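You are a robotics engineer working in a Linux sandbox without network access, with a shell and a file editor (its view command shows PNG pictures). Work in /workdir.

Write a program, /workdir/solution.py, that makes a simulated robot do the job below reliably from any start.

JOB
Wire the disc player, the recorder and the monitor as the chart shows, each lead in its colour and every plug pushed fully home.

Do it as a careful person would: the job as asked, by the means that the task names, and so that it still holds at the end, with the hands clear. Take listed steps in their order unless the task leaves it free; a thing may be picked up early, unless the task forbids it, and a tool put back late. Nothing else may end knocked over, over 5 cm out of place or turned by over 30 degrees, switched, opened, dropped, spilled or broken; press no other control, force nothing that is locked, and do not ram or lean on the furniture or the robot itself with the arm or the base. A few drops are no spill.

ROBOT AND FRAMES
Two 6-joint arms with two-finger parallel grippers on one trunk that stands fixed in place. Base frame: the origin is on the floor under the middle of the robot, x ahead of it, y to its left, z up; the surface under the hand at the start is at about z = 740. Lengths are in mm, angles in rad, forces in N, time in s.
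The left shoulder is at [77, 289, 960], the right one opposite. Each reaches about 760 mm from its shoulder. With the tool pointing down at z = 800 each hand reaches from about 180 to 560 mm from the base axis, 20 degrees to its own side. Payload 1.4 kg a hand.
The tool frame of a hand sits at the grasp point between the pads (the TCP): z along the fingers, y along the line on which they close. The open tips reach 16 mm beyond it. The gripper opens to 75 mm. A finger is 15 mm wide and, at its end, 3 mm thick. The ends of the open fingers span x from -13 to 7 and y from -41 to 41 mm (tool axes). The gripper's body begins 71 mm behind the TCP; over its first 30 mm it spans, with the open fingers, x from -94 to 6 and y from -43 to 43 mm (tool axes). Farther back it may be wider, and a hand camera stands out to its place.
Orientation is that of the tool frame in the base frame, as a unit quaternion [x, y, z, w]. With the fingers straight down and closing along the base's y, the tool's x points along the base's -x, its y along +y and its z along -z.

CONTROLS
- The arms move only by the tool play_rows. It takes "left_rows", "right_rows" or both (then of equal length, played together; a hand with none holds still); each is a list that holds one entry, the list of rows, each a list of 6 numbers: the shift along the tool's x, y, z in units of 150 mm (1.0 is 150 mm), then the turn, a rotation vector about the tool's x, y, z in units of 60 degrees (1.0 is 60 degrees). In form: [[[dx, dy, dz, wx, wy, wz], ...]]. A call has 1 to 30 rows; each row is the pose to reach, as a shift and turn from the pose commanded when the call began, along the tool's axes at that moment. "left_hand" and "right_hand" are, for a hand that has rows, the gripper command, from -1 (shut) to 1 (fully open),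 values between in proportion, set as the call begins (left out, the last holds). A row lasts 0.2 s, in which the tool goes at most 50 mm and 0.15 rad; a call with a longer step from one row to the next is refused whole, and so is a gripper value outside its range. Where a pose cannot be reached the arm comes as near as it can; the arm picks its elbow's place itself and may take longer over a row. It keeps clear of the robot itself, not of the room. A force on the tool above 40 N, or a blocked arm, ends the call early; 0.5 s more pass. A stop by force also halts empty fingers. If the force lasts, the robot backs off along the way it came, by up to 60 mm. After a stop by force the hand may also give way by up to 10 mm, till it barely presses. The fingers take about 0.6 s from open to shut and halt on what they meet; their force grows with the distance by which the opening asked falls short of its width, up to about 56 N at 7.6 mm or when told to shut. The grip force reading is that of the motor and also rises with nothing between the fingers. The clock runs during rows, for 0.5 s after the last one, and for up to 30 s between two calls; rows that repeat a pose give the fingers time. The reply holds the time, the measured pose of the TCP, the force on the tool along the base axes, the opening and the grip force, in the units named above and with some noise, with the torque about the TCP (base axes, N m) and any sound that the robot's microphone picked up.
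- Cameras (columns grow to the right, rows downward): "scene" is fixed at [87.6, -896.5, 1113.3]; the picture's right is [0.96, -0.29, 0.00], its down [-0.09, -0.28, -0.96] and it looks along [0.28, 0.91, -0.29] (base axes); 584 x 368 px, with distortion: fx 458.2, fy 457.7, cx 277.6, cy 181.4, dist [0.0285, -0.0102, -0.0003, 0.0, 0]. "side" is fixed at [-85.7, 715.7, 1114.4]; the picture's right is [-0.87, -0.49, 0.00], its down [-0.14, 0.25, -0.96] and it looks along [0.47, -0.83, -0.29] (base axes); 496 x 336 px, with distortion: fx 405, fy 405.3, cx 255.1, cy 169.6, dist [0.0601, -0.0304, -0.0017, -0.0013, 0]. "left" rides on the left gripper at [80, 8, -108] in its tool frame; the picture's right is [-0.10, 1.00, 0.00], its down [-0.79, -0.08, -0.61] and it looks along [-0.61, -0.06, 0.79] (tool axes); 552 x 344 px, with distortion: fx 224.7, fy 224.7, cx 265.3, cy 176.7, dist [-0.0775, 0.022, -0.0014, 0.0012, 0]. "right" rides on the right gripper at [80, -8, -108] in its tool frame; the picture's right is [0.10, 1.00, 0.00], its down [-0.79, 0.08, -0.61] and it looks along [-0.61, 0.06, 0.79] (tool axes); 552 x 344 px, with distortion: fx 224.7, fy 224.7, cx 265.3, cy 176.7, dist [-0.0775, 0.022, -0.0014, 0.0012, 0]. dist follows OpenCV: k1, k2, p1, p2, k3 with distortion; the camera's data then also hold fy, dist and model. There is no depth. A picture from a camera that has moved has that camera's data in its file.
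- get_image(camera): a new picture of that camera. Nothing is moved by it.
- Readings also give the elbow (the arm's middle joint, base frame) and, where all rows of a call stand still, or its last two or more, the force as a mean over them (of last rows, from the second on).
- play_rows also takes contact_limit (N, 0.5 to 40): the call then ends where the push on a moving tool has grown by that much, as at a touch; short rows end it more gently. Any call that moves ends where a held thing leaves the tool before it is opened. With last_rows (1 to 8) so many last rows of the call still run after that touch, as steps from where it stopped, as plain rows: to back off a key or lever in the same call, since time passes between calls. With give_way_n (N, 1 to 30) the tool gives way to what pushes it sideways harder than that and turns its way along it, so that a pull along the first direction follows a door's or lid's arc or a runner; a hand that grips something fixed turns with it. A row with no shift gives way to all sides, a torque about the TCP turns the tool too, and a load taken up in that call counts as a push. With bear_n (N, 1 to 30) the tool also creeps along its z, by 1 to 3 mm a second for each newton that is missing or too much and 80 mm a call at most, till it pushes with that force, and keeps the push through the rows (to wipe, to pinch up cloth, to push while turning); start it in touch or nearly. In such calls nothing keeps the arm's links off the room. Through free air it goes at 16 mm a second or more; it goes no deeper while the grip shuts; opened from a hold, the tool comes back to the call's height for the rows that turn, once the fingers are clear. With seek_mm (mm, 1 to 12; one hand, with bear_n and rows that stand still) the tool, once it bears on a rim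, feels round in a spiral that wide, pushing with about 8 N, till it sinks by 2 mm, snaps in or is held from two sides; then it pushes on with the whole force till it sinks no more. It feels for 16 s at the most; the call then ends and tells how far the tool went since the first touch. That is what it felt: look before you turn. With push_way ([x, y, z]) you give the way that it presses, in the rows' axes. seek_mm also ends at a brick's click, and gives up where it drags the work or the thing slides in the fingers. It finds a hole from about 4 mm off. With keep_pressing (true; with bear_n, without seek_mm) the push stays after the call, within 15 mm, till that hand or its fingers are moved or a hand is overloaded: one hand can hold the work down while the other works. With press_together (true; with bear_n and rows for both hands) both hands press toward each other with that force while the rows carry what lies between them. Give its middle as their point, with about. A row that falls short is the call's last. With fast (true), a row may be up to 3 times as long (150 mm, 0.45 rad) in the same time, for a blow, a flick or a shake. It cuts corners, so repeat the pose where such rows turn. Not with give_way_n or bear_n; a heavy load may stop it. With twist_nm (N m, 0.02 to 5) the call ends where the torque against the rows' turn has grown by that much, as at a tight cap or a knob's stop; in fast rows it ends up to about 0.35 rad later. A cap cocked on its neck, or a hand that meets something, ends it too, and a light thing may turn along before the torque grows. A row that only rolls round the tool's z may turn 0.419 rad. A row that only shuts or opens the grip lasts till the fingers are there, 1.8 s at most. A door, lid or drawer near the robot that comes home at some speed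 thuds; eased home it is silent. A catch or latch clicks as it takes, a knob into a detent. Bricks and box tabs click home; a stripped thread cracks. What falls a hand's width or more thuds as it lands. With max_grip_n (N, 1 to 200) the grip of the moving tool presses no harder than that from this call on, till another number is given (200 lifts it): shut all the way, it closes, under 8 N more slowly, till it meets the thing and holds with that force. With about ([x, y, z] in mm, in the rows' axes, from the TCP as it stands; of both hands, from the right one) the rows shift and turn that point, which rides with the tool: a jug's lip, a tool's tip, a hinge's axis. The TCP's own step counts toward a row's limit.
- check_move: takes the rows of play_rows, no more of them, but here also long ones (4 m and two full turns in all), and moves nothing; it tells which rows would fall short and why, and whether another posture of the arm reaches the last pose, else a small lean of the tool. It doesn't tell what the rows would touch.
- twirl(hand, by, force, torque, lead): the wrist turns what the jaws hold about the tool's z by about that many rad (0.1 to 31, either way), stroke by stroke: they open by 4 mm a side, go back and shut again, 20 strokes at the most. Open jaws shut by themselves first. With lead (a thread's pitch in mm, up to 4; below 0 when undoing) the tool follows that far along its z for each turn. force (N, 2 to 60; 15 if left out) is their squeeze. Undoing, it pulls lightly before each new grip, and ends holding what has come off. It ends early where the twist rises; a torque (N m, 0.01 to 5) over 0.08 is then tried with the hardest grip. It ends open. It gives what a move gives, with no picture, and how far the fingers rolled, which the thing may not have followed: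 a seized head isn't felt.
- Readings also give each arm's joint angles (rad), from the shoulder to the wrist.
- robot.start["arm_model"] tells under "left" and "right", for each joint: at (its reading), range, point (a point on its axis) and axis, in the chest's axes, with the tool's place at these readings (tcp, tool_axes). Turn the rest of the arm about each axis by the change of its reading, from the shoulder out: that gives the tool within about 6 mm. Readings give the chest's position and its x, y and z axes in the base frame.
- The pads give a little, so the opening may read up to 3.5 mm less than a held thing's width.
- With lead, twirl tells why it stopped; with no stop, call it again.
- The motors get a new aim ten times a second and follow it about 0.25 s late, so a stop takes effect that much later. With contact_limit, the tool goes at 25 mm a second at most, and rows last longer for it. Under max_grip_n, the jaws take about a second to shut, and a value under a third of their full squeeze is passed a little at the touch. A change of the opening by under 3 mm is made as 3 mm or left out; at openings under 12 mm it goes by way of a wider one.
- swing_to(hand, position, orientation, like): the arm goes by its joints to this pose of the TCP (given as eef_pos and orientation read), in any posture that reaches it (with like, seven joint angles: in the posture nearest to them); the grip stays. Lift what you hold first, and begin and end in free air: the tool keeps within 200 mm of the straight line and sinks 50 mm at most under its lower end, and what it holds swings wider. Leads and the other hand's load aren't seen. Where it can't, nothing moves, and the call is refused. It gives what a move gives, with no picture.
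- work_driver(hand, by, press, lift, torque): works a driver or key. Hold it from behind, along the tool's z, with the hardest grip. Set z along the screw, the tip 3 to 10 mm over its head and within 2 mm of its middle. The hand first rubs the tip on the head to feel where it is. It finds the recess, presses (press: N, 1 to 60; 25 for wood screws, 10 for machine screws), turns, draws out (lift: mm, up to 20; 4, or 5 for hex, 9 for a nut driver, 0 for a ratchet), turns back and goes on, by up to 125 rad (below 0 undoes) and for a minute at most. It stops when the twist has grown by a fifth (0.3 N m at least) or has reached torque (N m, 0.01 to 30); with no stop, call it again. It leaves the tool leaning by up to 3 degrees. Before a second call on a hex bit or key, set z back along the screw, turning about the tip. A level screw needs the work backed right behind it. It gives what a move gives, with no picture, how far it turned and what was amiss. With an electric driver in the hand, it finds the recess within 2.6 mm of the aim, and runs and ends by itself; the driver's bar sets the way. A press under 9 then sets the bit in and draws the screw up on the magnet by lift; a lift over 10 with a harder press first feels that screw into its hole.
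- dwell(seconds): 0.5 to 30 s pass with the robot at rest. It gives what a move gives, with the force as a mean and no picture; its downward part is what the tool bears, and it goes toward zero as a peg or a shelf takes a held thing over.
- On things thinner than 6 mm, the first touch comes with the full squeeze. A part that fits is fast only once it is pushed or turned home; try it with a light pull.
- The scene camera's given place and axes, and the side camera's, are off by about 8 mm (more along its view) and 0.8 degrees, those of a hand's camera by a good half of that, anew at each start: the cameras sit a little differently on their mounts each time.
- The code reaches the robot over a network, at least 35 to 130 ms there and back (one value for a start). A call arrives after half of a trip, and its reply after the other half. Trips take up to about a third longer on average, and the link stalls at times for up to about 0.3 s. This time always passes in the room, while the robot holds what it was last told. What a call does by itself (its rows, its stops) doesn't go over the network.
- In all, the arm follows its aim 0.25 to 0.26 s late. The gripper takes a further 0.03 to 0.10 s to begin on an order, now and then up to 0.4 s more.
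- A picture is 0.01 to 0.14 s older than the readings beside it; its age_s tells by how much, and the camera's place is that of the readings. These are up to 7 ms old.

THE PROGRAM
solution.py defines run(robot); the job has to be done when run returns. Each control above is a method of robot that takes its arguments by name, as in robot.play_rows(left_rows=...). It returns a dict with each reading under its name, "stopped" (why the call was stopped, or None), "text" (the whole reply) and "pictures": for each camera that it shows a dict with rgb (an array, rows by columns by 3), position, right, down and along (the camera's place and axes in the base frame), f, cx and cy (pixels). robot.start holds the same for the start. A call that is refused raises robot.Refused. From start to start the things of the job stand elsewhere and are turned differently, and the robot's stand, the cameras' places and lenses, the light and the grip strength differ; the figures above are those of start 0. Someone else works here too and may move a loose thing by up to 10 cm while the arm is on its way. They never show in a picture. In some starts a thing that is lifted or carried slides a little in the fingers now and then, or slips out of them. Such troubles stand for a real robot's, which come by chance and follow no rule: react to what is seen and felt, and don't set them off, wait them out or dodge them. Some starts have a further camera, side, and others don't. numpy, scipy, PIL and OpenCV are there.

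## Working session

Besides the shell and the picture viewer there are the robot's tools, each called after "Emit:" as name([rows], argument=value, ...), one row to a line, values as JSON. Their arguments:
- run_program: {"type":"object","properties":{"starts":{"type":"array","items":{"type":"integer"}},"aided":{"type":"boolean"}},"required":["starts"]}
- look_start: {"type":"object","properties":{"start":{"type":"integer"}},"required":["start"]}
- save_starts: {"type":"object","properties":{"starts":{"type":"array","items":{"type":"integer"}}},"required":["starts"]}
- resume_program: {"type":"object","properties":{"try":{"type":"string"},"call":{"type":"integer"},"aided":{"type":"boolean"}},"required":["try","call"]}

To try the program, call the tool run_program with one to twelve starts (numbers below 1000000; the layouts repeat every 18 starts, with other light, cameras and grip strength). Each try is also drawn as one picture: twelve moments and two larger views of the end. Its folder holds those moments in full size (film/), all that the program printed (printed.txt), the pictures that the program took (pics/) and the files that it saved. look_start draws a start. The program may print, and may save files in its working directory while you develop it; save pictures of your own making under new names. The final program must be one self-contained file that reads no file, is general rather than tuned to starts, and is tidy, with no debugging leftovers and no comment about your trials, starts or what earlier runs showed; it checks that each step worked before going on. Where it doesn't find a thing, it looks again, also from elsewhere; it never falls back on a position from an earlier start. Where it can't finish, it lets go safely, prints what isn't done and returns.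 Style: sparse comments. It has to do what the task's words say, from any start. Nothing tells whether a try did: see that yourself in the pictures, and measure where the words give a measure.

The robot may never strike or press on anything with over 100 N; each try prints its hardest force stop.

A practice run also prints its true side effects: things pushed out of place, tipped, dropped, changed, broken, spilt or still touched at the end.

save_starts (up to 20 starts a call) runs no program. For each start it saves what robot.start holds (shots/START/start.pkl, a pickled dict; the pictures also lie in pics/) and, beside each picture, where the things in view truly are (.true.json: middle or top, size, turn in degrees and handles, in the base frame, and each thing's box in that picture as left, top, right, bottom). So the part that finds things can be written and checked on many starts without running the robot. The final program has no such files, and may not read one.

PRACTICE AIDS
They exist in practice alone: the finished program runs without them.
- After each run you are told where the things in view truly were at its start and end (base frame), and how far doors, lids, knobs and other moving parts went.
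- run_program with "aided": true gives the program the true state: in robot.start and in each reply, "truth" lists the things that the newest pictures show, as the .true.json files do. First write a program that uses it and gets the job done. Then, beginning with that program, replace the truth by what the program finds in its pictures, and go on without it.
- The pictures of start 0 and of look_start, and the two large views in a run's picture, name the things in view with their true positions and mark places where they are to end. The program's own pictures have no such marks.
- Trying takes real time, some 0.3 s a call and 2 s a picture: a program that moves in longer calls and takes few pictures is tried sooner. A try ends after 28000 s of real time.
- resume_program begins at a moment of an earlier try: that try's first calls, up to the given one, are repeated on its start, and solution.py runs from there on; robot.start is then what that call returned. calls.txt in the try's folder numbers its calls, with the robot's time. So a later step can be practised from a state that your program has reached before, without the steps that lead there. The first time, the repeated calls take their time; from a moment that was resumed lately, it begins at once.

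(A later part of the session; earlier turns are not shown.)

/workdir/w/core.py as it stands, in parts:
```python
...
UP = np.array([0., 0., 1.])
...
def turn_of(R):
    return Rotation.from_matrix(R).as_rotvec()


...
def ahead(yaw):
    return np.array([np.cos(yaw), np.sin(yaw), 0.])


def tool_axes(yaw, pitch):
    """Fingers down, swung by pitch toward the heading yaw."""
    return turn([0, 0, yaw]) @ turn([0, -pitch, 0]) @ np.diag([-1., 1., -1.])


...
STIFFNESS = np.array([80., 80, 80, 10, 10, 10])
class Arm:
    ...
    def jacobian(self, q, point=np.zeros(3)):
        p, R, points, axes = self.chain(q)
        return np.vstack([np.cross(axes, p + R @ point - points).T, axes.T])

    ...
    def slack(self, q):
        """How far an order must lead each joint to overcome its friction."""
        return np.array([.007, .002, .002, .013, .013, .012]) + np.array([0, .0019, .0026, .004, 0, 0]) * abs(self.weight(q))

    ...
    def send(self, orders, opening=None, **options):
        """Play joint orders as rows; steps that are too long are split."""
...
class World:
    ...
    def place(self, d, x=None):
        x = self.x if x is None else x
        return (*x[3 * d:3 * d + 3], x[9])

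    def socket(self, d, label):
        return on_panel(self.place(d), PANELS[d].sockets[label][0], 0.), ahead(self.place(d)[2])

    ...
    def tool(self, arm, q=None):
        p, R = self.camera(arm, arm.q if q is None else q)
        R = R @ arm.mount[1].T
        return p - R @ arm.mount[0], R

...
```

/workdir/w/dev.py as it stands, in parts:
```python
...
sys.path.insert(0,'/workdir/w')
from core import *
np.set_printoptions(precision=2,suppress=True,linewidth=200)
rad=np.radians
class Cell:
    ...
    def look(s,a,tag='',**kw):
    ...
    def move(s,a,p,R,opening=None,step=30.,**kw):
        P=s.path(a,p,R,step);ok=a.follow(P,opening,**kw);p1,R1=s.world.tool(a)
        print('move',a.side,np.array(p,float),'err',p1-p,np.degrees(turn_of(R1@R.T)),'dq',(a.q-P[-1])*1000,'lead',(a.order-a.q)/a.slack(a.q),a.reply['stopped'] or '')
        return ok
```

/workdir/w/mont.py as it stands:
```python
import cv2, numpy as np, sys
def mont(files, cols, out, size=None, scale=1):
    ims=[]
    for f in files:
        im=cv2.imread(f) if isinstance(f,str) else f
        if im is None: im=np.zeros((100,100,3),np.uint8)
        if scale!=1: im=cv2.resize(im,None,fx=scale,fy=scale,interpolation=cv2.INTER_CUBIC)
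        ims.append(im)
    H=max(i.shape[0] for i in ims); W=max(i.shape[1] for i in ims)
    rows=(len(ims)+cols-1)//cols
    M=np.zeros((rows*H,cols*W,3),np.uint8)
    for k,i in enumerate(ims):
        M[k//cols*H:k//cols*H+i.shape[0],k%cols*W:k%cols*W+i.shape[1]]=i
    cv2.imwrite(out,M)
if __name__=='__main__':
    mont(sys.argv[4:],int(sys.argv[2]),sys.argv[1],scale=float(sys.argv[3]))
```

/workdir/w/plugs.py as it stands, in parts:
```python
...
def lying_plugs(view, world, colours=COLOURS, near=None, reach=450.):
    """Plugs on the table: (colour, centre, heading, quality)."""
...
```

View /workdir/w/a.png

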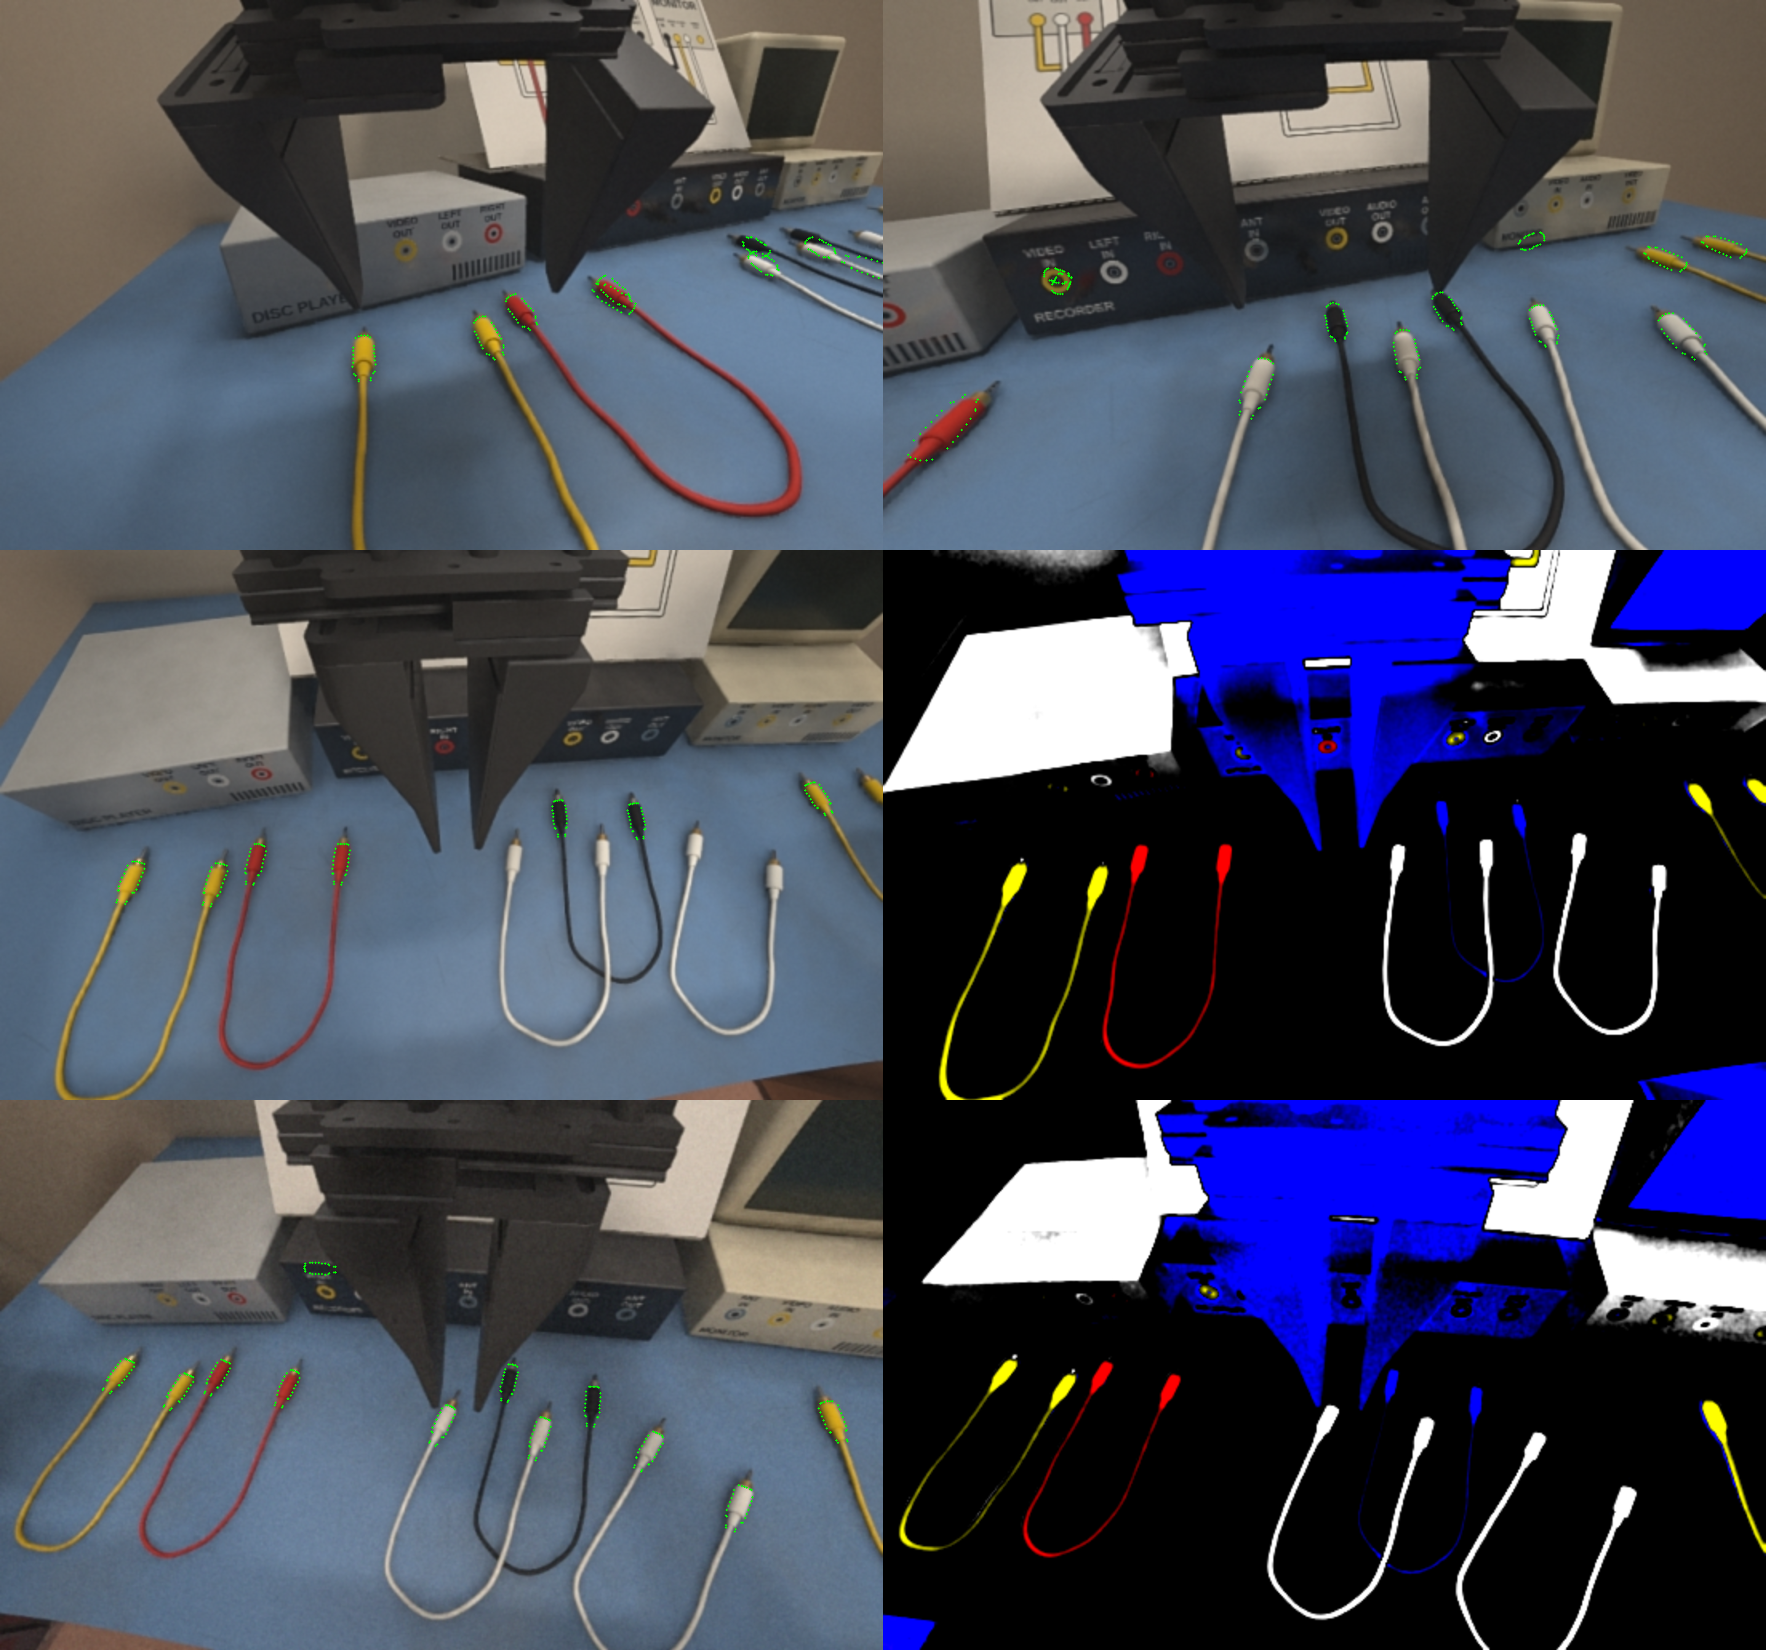

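```bash
cd /workdir && sed -i 's/^from core import \*/from plugs import */' w/dev.py && cat >> w/dev.py <<'E'
    def truth_plugs(s,colour,near,r=None):
        T=[t for t in (r or s.truth or []) if t['name']==colour+' plug']
        T.sort(key=lambda t:np.linalg.norm(np.array(t['centre'])-near))
        return [(t['centre'],t['yaw']+90,t['tilt']) for t in T[:1]]
    def save(s):
        pickle.dump(s.log,open('log.pkl','wb'))
    def goto(s,a,point,at,R,opening=None,**kw):
        return s.move(a,np.array(at)-R@point,R,opening,**kw)
    def force(s,a):
        r=a.reply;return np.array(r.get(a.side+'_mean force',r[a.side+'_wrist_force']))
PITCH=rad(33)
def grip_point(pitch,ahead_=5.):
    R=tool_axes(0,pitch);tip=R@[9,0,12.4]
    return R.T@np.array([tip[0]+2.8+ahead_,0,tip[2]+6.5])
E
cat > solution.py <<'E'
import sys
sys.path.insert(0,'/workdir/w')
from dev import *
def run(robot):
    c=Cell(robot);L,R=c.arms['left'],c.arms['right'];W=c.world
    try:
        c.move(R,[290,-380,950],tool_axes(0,0))
        for p,yaw,pitch,o in[([320,40,870],0,25,75),([330,230,860],10,25,0)]:
            c.move(L,p,tool_axes(rad(yaw),rad(pitch)),o,rest=2);v=c.look(L,search=True)
        c.move(R,[320,-100,870],tool_axes(0,rad(25)),rest=2);c.look(R,search=True)
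        c.move(R,[400,20,830],tool_axes(rad(50),rad(35)),rest=2);c.look(R,search=True)
        a=L;G=grip_point(PITCH)
        P=[f for f in lying_plugs(v,W,['yellow'])];P.sort(key=lambda f:f[1][1]);_,cen,yaw,_,_=P[0];print(P)
        for h in(35,14):
            c.goto(a,G,cen+UP*h,tool_axes(yaw,PITCH),28,rest=2);v=c.look(a,'pre')
            P=lying_plugs(v,W,['yellow'],cen,30);print(P);_,cen,yaw,_,_=P[0]
        c.goto(a,G,cen-UP*1,tool_axes(yaw,PITCH),28,rest=2,step=8);v=c.look(a,'down');print(c.force(a))
        print(lying_plugs(v,W,['yellow'],cen,30))
        a.send([a.order]*4,0);print(a.reply['text']);v=c.look(a,'shut');print(c.truth_plugs('yellow',cen))
        p,Rt=W.tool(a);print('plug in hand',(cen-p)@Rt,G)
        c.goto(a,G,cen+UP*37-ahead(yaw)*10,tool_axes(yaw,PITCH),rest=2);v=c.look(a,'lifted');print(c.truth_plugs('yellow',cen))
        T=G+tool_axes(0,PITCH).T@[31,0,0]
        for gap in(30,15,8,4,2):
            s,d=W.socket(0,'VIDEO OUT')
            c.goto(a,T,s-d*gap,tool_axes(W.place(0)[2],PITCH),rest=2,step=15);v=c.look(a,'gap%d'%gap);print(c.truth_plugs('yellow',s))
            p,Rt=W.tool(a);s,d=W.socket(0,'VIDEO OUT');print('tip-socket',p+Rt@T-s)
        c.look(R,'side')
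        q0=a.q;Rt=tool_axes(W.place(0)[2],PITCH)
        for depth,F in((1,1),(4,3),(8,6),(10,10),(10,15),(10,20),(10,25),(10,0)):
            path=c.path(a,s+d*depth-Rt@T,Rt,step=5);q=path[-1]
            load=a.jacobian(q,T)[:3].T@d*F/1000/STIFFNESS
            lead=np.sign(q-q0)*a.slack(q)
            a.send([q+lead+load]*3);print(a.reply['text'][:600])
            v=c.look(a,'F%d'%F,doubt=2);p,R1=W.tool(a);print('F',F,'tip-socket',p+R1@T-s,np.degrees(turn_of(R1@Rt.T)),c.force(a),c.truth_plugs('yellow',s),'dq',(a.q-q)*1000)
            c.look(R,'side')
        a.send([a.order]*4,28);c.look(a,'open');c.look(R,'side');print(c.truth_plugs('yellow',s))
        c.goto(a,T,s-d*25+UP*25,Rt,rest=2);c.look(a,'back');c.look(R,'side')
        c.move(a,[330,260,960],tool_axes(0,rad(-8)),rest=2);c.look(a,'top')
    finally:
        c.save()
E
```

```text
(no output)
```

Emit:
run_program(starts=[0], aided=true)

```text
start 0: the program ran to its end; ended at 67 s after 62 calls; force stops 0; side effects: none; picture: runs/006_start0/film.png
truly, at the start (base frame, mm): yellow lead middle [302.0, 311.0, 743.0]; yellow plug middle [411.0, 338.0, 746.0], turned -97.0 degrees; yellow plug middle [401.0, 259.0, 746.0], turned -97.0 degrees; white lead middle [298.0, -35.0, 744.0]; white plug middle [397.0, -16.0, 746.0], turned -108.0 degrees; white plug middle [394.0, -103.0, 746.0], turned -107.0 degrees; red lead middle [313.0, 193.0, 743.0]; red plug middle [421.0, 224.0, 746.0], turned -95.0 degrees; red plug middle [414.0, 144.0, 746.0], turned -95.0 degrees; black lead middle [336.0, -97.0, 743.0]; black plug middle [440.0, -71.0, 746.0], turned -98.0 degrees; black plug middle [429.0, -151.0, 746.0], turned -98.0 degrees; yellow lead middle [332.0, -415.0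, 743.0]; yellow plug middle [437.0, -374.0, 746.0], turned -90.0 degrees; yellow plug middle [437.0, -454.0, 746.0], turned -90.0 degrees; white lead middle [283.0, -183.0, 743.0]
truly, at the end (base frame, mm): yellow lead middle [382.0, 317.0, 757.0]; yellow plug middle [468.0, 404.0, 747.0], turned -59.0 degrees; yellow plug middle [490.0, 297.0, 785.0], turned -85.0 degrees; white lead middle [298.0, -35.0, 744.0]; white plug middle [397.0, -16.0, 746.0], turned -108.0 degrees; white plug middle [394.0, -103.0, 746.0], turned -107.0 degrees; red lead middle [313.0, 193.0, 743.0]; red plug middle [421.0, 224.0, 746.0], turned -95.0 degrees; red plug middle [414.0, 144.0, 746.0], turned -95.0 degrees; black lead middle [336.0, -97.0, 743.0]; black plug middle [440.0, -71.0, 746.0], turned -98.0 degrees; black plug middle [429.0, -151.0, 746.0], turned -98.0 degrees; yellow lead middle [332.0, -415.0, 743.0]; yellow plug middle [437.0, -374.0, 746.0], turned -90.0 degrees; yellow plug middle [437.0, -454.0, 746.0], turned -90.0 degrees; white lead middle [283.0, -183.0, 743.0]
67, -7.32]
left_moment: [-0.07, 0.39, 0.04]
left_width: 11.3
left_gripper_force: 56.4
left_joint angles: [0.047, 0.428, 0.0, 2.143, -0.297, 1.689, 0.028]
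left_elbow: [189.0, 294.0, 1200.0]
right_eef_pos: [396.6, 20.4, 827.1]
right_orientation: [-0.391, 0.873, 0.156, 0.245]
right_wrist_force: [-1.3, 0.4, -0.5]
right_mean force: [-0.15, -0.38, 0.04]
right_moment: [0.03, -0.01, -0.01]
right_width: 75.1
right_gripper_force: 0.0
right_join
look left F25 0 [True, True, True] jump [ 0.28 -0.23  0.09] [ 0.16 -0.09 -0.33] 0.02s
F 25 tip-socket [88.42  7.21 61.02] [  1.41 -18.24   1.34] [-11.29  -1.67  -7.32] [([540.0, 295.0, 827.0], 9.0, 78)] dq [  -6.55   10.03  -63.42 -263.83   42.39   -6.82]
look right side 9 [True, True, True] jump [ 0.06  0.07 -0.01] [ 0.   -0.01  0.02] 0.09s
time: 59.4
left_eef_pos: [471.6, 296.2, 797.1]
left_orientation: [-0.004, 0.951, 0.036, 0.308]
left_wrist_force: [6.9, 0.0, -3.8]
left_mean force: [8.99, -0.02, -7.67]
left_moment: [0.02, -0.07, 0.0]
left_width: 11.3
left_gripper_force: 55.7
left_joint angles: [0.045, 0.438, 0.0, 2.178, -0.099, 1.667, 0.023]
left_elbow: [192.0, 293.9, 1198.8]
right_eef_pos: [396.6, 20.4, 827.1]
right_orientation: [-0.391, 0.873, 0.156, 0.245]
right_wrist_force: [-0.4, 0.5, -0.4]
right_mean force: [0.1, 0.21, 0.0]
right_moment: [0.03, -0.02, -0.03]
right_width: 75.1
right_gripper_force: 0.1
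right_joint angles: 
look left F0 4 [True, True, True] jump [-0.15 -0.36  0.05] [-0.02  0.04 -0.08] 0.23s
F 0 tip-socket [35.06  6.71 10.72] [ 1.48 -4.57  0.23] [ 8.99 -0.02 -7.67] [([490.0, 297.0, 786.0], 6.0, 87)] dq [ -4.9   22.29 -28.02 -68.77  19.8  -17.07]
look right side 9 [True, True, True] jump [ 0.16 -0.01 -0.06] [ 0.   -0.01  0.  ] 0.16s
look left open 5 [True, True, True] jump [-0.18  0.12 -0.34] [ 0.04  0.02 -0.04] 0.15s
look right side 9 [True, True, True] jump [0.01 0.01 0.03] [ 0.01 -0.01  0.02] 0.16s
[([490.0, 297.0, 785.0], 5.0, 89)]
move left [415.6  285.2  817.17] err [-6.15  2.99 -2.15] [0.25 1.74 0.54] dq [ 0.69 -1.46 -3.79 34.18  3.21  3.8 ] lead [ 0.9  -0.91  1.27 -1.   -1.25  0.68] 
look left back 8 [True, True, True] jump [-0.01  0.21  0.23] [-0.02 -0.06  0.  ] 0.18s
look right side 9 [True, True, True] jump [ 0.01  0.01 -0.02] [-0.   -0.01  0.  ] 0.15s
move left [330. 260. 960.] err [-2.33  0.65  1.94] [ 0.27  1.32 -0.2 ] dq [  0.9   13.93 -17.88  27.43   2.35  -4.57] lead [ 0.83  0.15  0.19 -0.98 -1.18 -0.62] 
look left top 0 [True, True, True] jump [ 0.07  0.08 -0.07] [0.04 0.   0.02] 0.20s
```

```bash
cd /workdir && grep -v -E '^(right_|left_|time|chest)' runs/006_start0/printed.txt | cut -c1-260
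```

```text
left mount [  81.83    7.11 -104.32] 0.9073894751233711
right mount [  78.06   -8.05 -103.84] 0.8777612747855141
move right [ 290. -380.  950.] err [-0.82 -0.67 -2.95] [-0.05  0.51 -0.4 ] dq [-2.18  7.35  5.58 -4.58  3.28  4.74] lead [-0.69  0.43  0.65 -0.66  0.75 -1.39] 
move left [320.  40. 870.] err [-0.45  2.34 -3.76] [0.1  0.22 0.37] dq [-4.01  2.51 12.1  -9.77 -0.99  3.01] lead [ 1.57  0.84  0.25 -0.38  1.08  0.75] 
look left  0 [True, True, True] jump [ 9.54 -6.69 -3.12] [-1.89 -1.83  1.25] 3.77s
move left [330. 230. 860.] err [-2.7  -2.34 -1.7 ] [-0.04  0.29 -0.31] dq [ 9.91  0.01  6.32 -0.82 -0.27  5.28] lead [-2.42 -1.01  0.6  -0.95 -0.98 -1.44] 
look left  0 [True, True, True] jump [-7.24 -2.53  0.98] [-0.92  0.38  3.14] 2.63s
move right [ 320. -100.  870.] err [-1.37  1.12 -0.71] [-0.22  0.08  0.35] dq [ 6.4   2.57 -0.38  1.26  1.99 -0.37] lead [ 0.09  0.82 -0.98 -1.08  0.85  1.03] 
look right  0 [True, True, True] jump [ 7.4  -1.49  3.93] [-2.2  -4.04  1.29] 4.44s
move right [400.  20. 830.] err [ 0.61 -1.08 -1.59] [ 0.05  0.39 -0.08] dq [-4.42  4.68 -1.83  1.76 -5.75 -0.19] lead [-0.37  0.77 -0.89 -1.1  -0.56 -0.98] 
look right  15 [True, True, True] jump [-1.35  2.93 -1.02] [-0.3   0.03  0.19] 0.19s
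[('yellow', array([395.33, 255.38, 746.98]), np.float64(-0.0879361630791862), np.float64(0.7692307692307693), np.float32(0.97621137)), ('yellow', array([404.92, 334.  , 746.98]), np.float64(-0.07381669546477293), np.float64(0.8076923076923077), np.float32(0.96
move left [388.35 255.99 790.78] err [-2.27  0.12 -1.77] [ 0.13  0.13 -0.3 ] dq [ 0.87  0.98  8.76 -7.32 -0.83 -4.76] lead [-1.12  0.93  0.33 -0.58 -0.94 -0.6 ] 
look left pre 18 [True, True, True] jump [-0.08 -0.89  0.88] [-0.14  0.07  0.15] 0.16s
[('yellow', array([397.2 , 256.62, 746.94]), np.float64(-0.11201779457400318), np.float64(1.0), np.float32(0.99741995))]
move left [390.23 257.4  769.74] err [ 1.07 -0.61  0.31] [-0.22 -0.05 -0.05] dq [-0.67  1.57 -3.66  0.91 -3.92  0.63] lead [-0.93  0.89  0.66 -1.05 -0.62 -0.62] 
look left pre 18 [True, True, True] jump [-0.02 -0.02  0.07] [-0.01 -0.03  0.02] 0.21s
[('yellow', array([398.85, 256.3 , 746.95]), np.float64(-0.13803979297167104), np.float64(1.0), np.float32(0.848494))]
move left [391.91 257.26 754.75] err [-1.86  0.23  0.86] [0.2  0.27 0.25] dq [ 2.49 -7.41  2.6   9.83  6.03  4.2 ] lead [-1.27  1.5   0.41 -1.57 -1.09 -0.98] 
look left down 17 [True, True, True] jump [-0.27  0.01  0.11] [ 0.03  0.03 -0.01] 0.20s
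[-2.16 -0.45  7.7 ]
[('yellow', array([396.53, 256.86, 746.91]), np.float64(-0.15324154049212013), np.float64(1.0), np.float32(0.79979205))]
left joints allow a turn about the tool's z of: [1.92, -2.269]
look left shut 16 [True, True, True] jump [-0.08 -0.27 -0.04] [0.01 0.03 0.01] 0.19s
[([402.0, 258.0, 747.0], -8.0, 90)]
plug in hand [-1.96 -0.07 11.3 ] [-1.08  0.   11.2 ]
move left [382.01 258.64 792.75] err [ 0.84 -0.15 -0.75] [ 0.02 -0.08  0.11] dq [ 0.82  3.11 -1.33 -4.6   1.75  1.98] lead [-0.84 -1.22  0.41  1.27 -0.72 -0.86] 
look left lifted 19 [True, True, True] jump [0.05 0.24 0.23] [-0.05 -0.03 -0.02] 0.10s
[([394.0, 259.0, 784.0], -8.0, 90)]
move left [412.9  283.1  792.17] err [-3.83  0.04 -1.09] [ 0.08  0.71 -0.  ] dq [ 0.36 -1.62  4.23 11.43 -2.28  1.66] lead [-1.07  1.11 -1.32  0.57  1.18  0.86] 
look left gap30 13 [True, True, True] jump [-2.67 -0.22  0.05] [-0.44  0.14 -0.03] 0.14s
[([420.0, 286.0, 781.0], 5.0, 89)]
tip-socket [-35.05  -4.72  -2.19]
move left [425.83 286.09 792.22] err [-3.61  1.64 -1.7 ] [0.31 0.38 0.03] dq [-2.09 -2.36 10.54 -1.66  3.5  -3.99] lead [-0.82  1.16 -1.79  0.61  0.87 -0.67] 
look left gap15 12 [True, True, True] jump [-0.16 -0.21  0.06] [-0.08  0.03  0.11] 0.10s
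[([436.0, 291.0, 782.0], 5.0, 90)]
tip-socket [-18.4    0.59  -1.56]
move left [432.47 286.84 792.2 ] err [ 3.49 -0.02  2.26] [ 0.14 -0.54  0.01] dq [ 2.02 -0.18 -7.65 -1.28  1.06 -0.6 ] lead [-0.9   1.22 -1.23  0.68 -1.08 -0.62] 
look left gap8 12 [True, True, True] jump [ 0.26  0.26 -0.05] [ 0.06  0.03 -0.  ] 0.13s
[([449.0, 290.0, 785.0], 5.0, 91)]
tip-socket [-5.11 -0.25  2.26]
move left [436.61 287.13 792.2 ] err [-1.32 -0.94 -1.73] [-0.07  0.56 -0.33] dq [ 1.31  5.25 -3.28  7.47 -4.95 -3.03] lead [-0.86  0.96 -1.14  0.19 -0.63 -0.43] 
look left gap4 12 [True, True, True] jump [-0.32 -0.04  0.18] [-0.06  0.01 -0.02] 0.10s
[([449.0, 289.0, 782.0], 5.0, 90)]
tip-socket [-5.24 -1.77 -1.73]
move left [438.39 287.46 792.19] err [-2.29 -0.48 -1.2 ] [-0.14  0.4  -0.11] dq [ 0.16 -0.3   3.82  3.21 -1.73  0.67] lead [-0.86  0.99 -1.39 -1.19  1.13  0.94] 
look left gap2 12 [True, True, True] jump [-0.32 -0.38 -0.3 ] [-0.05  0.04 -0.13] 0.10s
[([449.0, 289.0, 781.0], 5.0, 90)]
tip-socket [-5.28 -0.99 -2.3 ]
look right side 15 [True, True, True] jump [ 0.45  0.08 -0.18] [-0.02 -0.11 -0.04] 0.09s
look left F1 12 [True, True, True] jump [-0.02 -0.06  0.19] [-0.02  0.03  0.05] 0.16s
F 1 tip-socket [-5.47  0.22 -4.47] [-0.15  1.18  0.06] [-6.56 -0.6   1.16] [([449.0, 290.0, 779.0], 5.0, 89)] dq [-0.45  1.41  9.82  8.61 -1.27  1.39]
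look right side 15 [True, True, True] jump [0.14 0.17 0.02] [ 0.01 -0.06  0.  ] 0.14s
look left F3 12 [True, True, True] jump [-0.48 -0.22 -0.38] [-0.01  0.09  0.01] 0.12s
F 3 tip-socket [-5.31  0.4  -4.49] [ 0.06  1.55 -0.17] [-9.29 -1.31  1.74] [([449.0, 290.0, 779.0], 5.0, 89)] dq [-0.66 -5.39 13.55 16.94 -1.6  -4.32]
look right side 15 [True, True, True] jump [0.06 0.03 0.03] [ 0.   -0.01  0.01] 0.07s
look left F6 12 [True, True, True] jump [-0.96 -0.05 -0.41] [-0.04  0.14 -0.03] 0.26s
F 6 tip-socket [-5.13  0.56 -7.27] [ 0.22  2.21 -0.39] [-13.86  -0.96   2.67] [([449.0, 290.0, 777.0], 5.0, 88)] dq [ 2.   -2.98 18.42 20.83  0.14 -4.86]
look right side 15 [True, True, True] jump [0.06 0.01 0.07] [ 0.   -0.03  0.01] 0.10s
look left F10 12 [True, True, True] jump [-1.12 -0.19 -0.7 ] [-0.03  0.17 -0.06] 0.20s
F 10 tip-socket [-5.12  0.85 -7.32] [ 0.34  2.19 -0.58] [-16.69  -2.75   1.89] [([449.0, 291.0, 777.0], 5.0, 88)] dq [ 2.26 -9.51 27.85 16.62  0.1  -8.54]
look right side 15 [True, True, True] jump [-0.04  0.13 -0.09] [ 0.01 -0.02  0.04] 0.18s
look left F15 12 [True, True, True] jump [-1.19 -0.34 -0.5 ] [-0.08  0.25 -0.03] 0.25s
F 15 tip-socket [-4.87  0.92 -7.39] [ 0.32  2.2  -0.59] [-23.13  -2.18   2.97] [([449.0, 291.0, 777.0], 5.0, 88)] dq [ 0.99 -8.31 28.26 12.92 -0.06 -9.73]
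look right side 15 [True, True, True] jump [0.02 0.03 0.07] [ 0.01 -0.03  0.01] 0.17s
look left F20 4 [True, True, True] jump [3.96 1.34 1.24] [ 0.09 -0.48  0.53] 0.17s
F 20 tip-socket [22.98  3.05  4.45] [ 0.59 -2.92  0.36] [-24.6   -1.95   0.15] [([477.0, 293.0, 786.0], 6.0, 88)] dq [  3.75   6.88   6.22 -55.75   8.44  -6.26]
look right side 9 [True, True, True] jump [ 0.56 -0.02 -0.31] [0.   0.   0.01] 0.12s
look left F25 0 [True, True, True] jump [ 0.28 -0.23  0.09] [ 0.16 -0.09 -0.33] 0.02s
F 25 tip-socket [88.42  7.21 61.02] [  1.41 -18.24   1.34] [-11.29  -1.67  -7.32] [([540.0, 295.0, 827.0], 9.0, 78)] dq [  -6.55   10.03  -63.42 -263.83   42.39   -6.82]
look right side 9 [True, True, True] jump [ 0.06  0.07 -0.01] [ 0.   -0.01  0.02] 0.09s
look left F0 4 [True, True, True] jump [-0.15 -0.36  0.05] [-0.02  0.04 -0.08] 0.23s
F 0 tip-socket [35.06  6.71 10.72] [ 1.48 -4.57  0.23] [ 8.99 -0.02 -7.67] [([490.0, 297.0, 786.0], 6.0, 87)] dq [ -4.9   22.29 -28.02 -68.77  19.8  -17.07]
look right side 9 [True, True, True] jump [ 0.16 -0.01 -0.06] [ 0.   -0.01  0.  ] 0.16s
look left open 5 [True, True, True] jump [-0.18  0.12 -0.34] [ 0.04  0.02 -0.04] 0.15s
look right side 9 [True, True, True] jump [0.01 0.01 0.03] [ 0.01 -0.01  0.02] 0.16s
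[([490.0, 297.0, 785.0], 5.0, 89)]
move left [415.6  285.2  817.17] err [-6.15  2.99 -2.15] [0.25 1.74 0.54] dq [ 0.69 -1.46 -3.79 34.18  3.21  3.8 ] lead [ 0.9  -0.91  1.27 -1.   -1.25  0.68] 
look left back 8 [True, True, True] jump [-0.01  0.21  0.23] [-0.02 -0.06  0.  ] 0.18s
look right side 9 [True, True, True] jump [ 0.01  0.01 -0.02] [-0.   -0.01  0.  ] 0.15s
move left [330. 260. 960.] err [-2.33  0.65  1.94] [ 0.27  1.32 -0.2 ] dq [  0.9   13.93 -17.88  27.43   2.35  -4.57] lead [ 0.83  0.15  0.19 -0.98 -1.18 -0.62] 
look left top 0 [True, True, True] jump [ 0.07  0.08 -0.07] [0.04 0.   0.02] 0.20s
```

View /workdir/runs/006_start0/film.png

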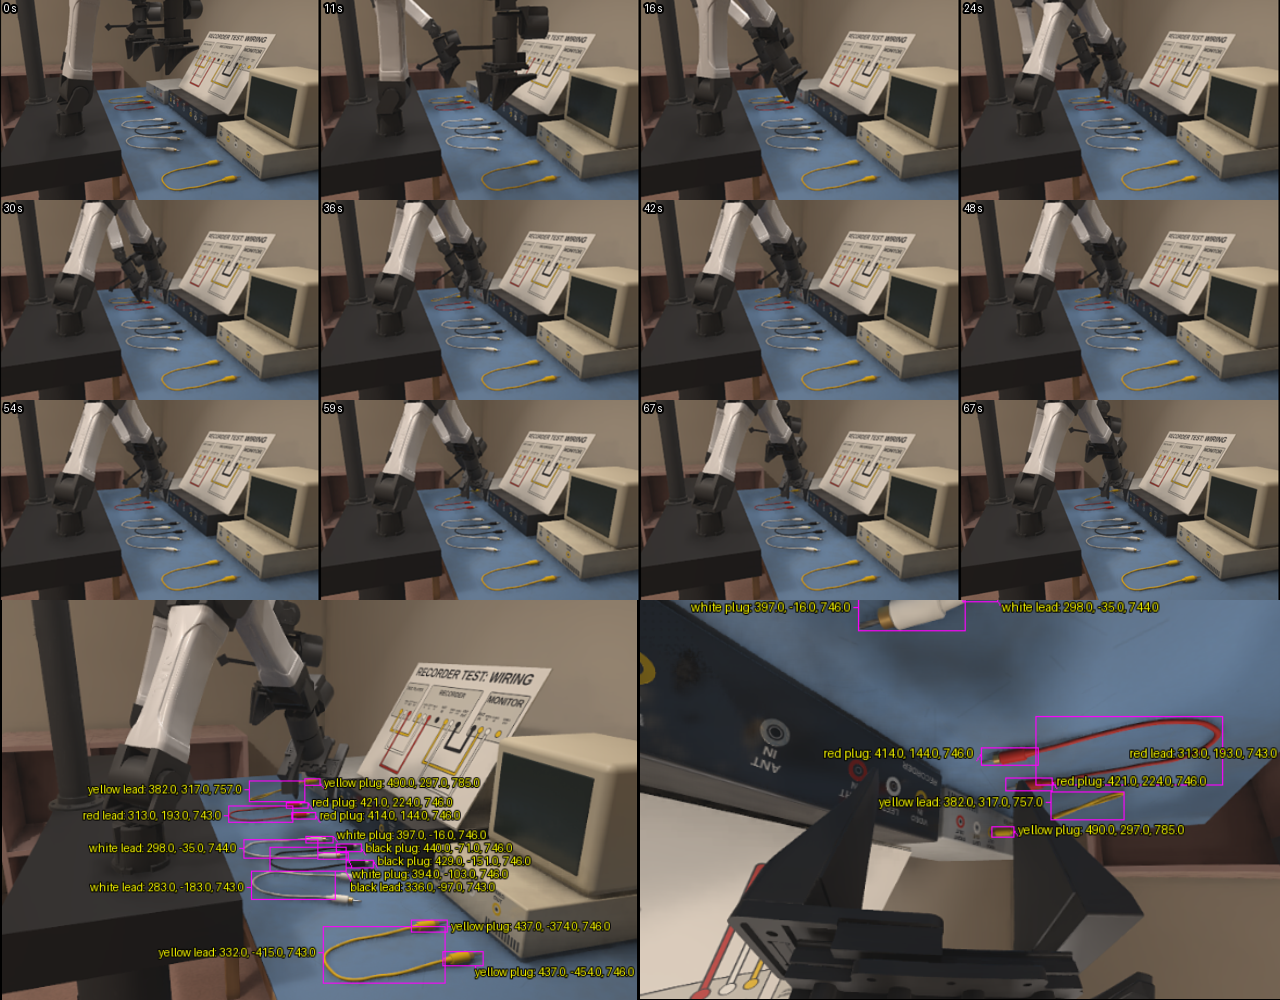

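```bash
cd /workdir && cat > w/show.py <<'E'
import sys;sys.path.insert(0,'/workdir/w')
from ortho import *
def show(run,sel,cols=3,crop=None,scale=2,out='/workdir/w/a.png',gain=1.25):
    L=pickle.load(open('/workdir/runs/%s/log.pkl'%run,'rb'));ims=[]
    for i,l in enumerate(L):
        if not sel(i,l): continue
        im=l['pic']['rgb'][::-1,::-1,::-1]
        if crop: im=im[crop[1]:crop[3],crop[0]:crop[2]]
        im=cv2.resize(np.clip(im*gain,0,255).astype(np.uint8),None,fx=scale,fy=scale,interpolation=cv2.INTER_CUBIC)
        cv2.putText(im,'%d %s %s'%(i,l['side'][0],l['tag']),(4,16),0,.55,(0,255,0),1);ims.append(im)
    mont(ims,cols,out)
E
python -c "
import sys;sys.path.insert(0,'w')
from show import *
show('006_start0',lambda i,l:l['side']=='left' and 4<i<35,5,(215,130,335,270),3)
show('006_start0',lambda i,l:l['tag']=='side',3,(80,40,330,190),2.2,'w/b.png')
"; grep -i -n -E 'sound|click|heard|mic' runs/006_start0/printed.txt | head
```

```text
(no output)
```

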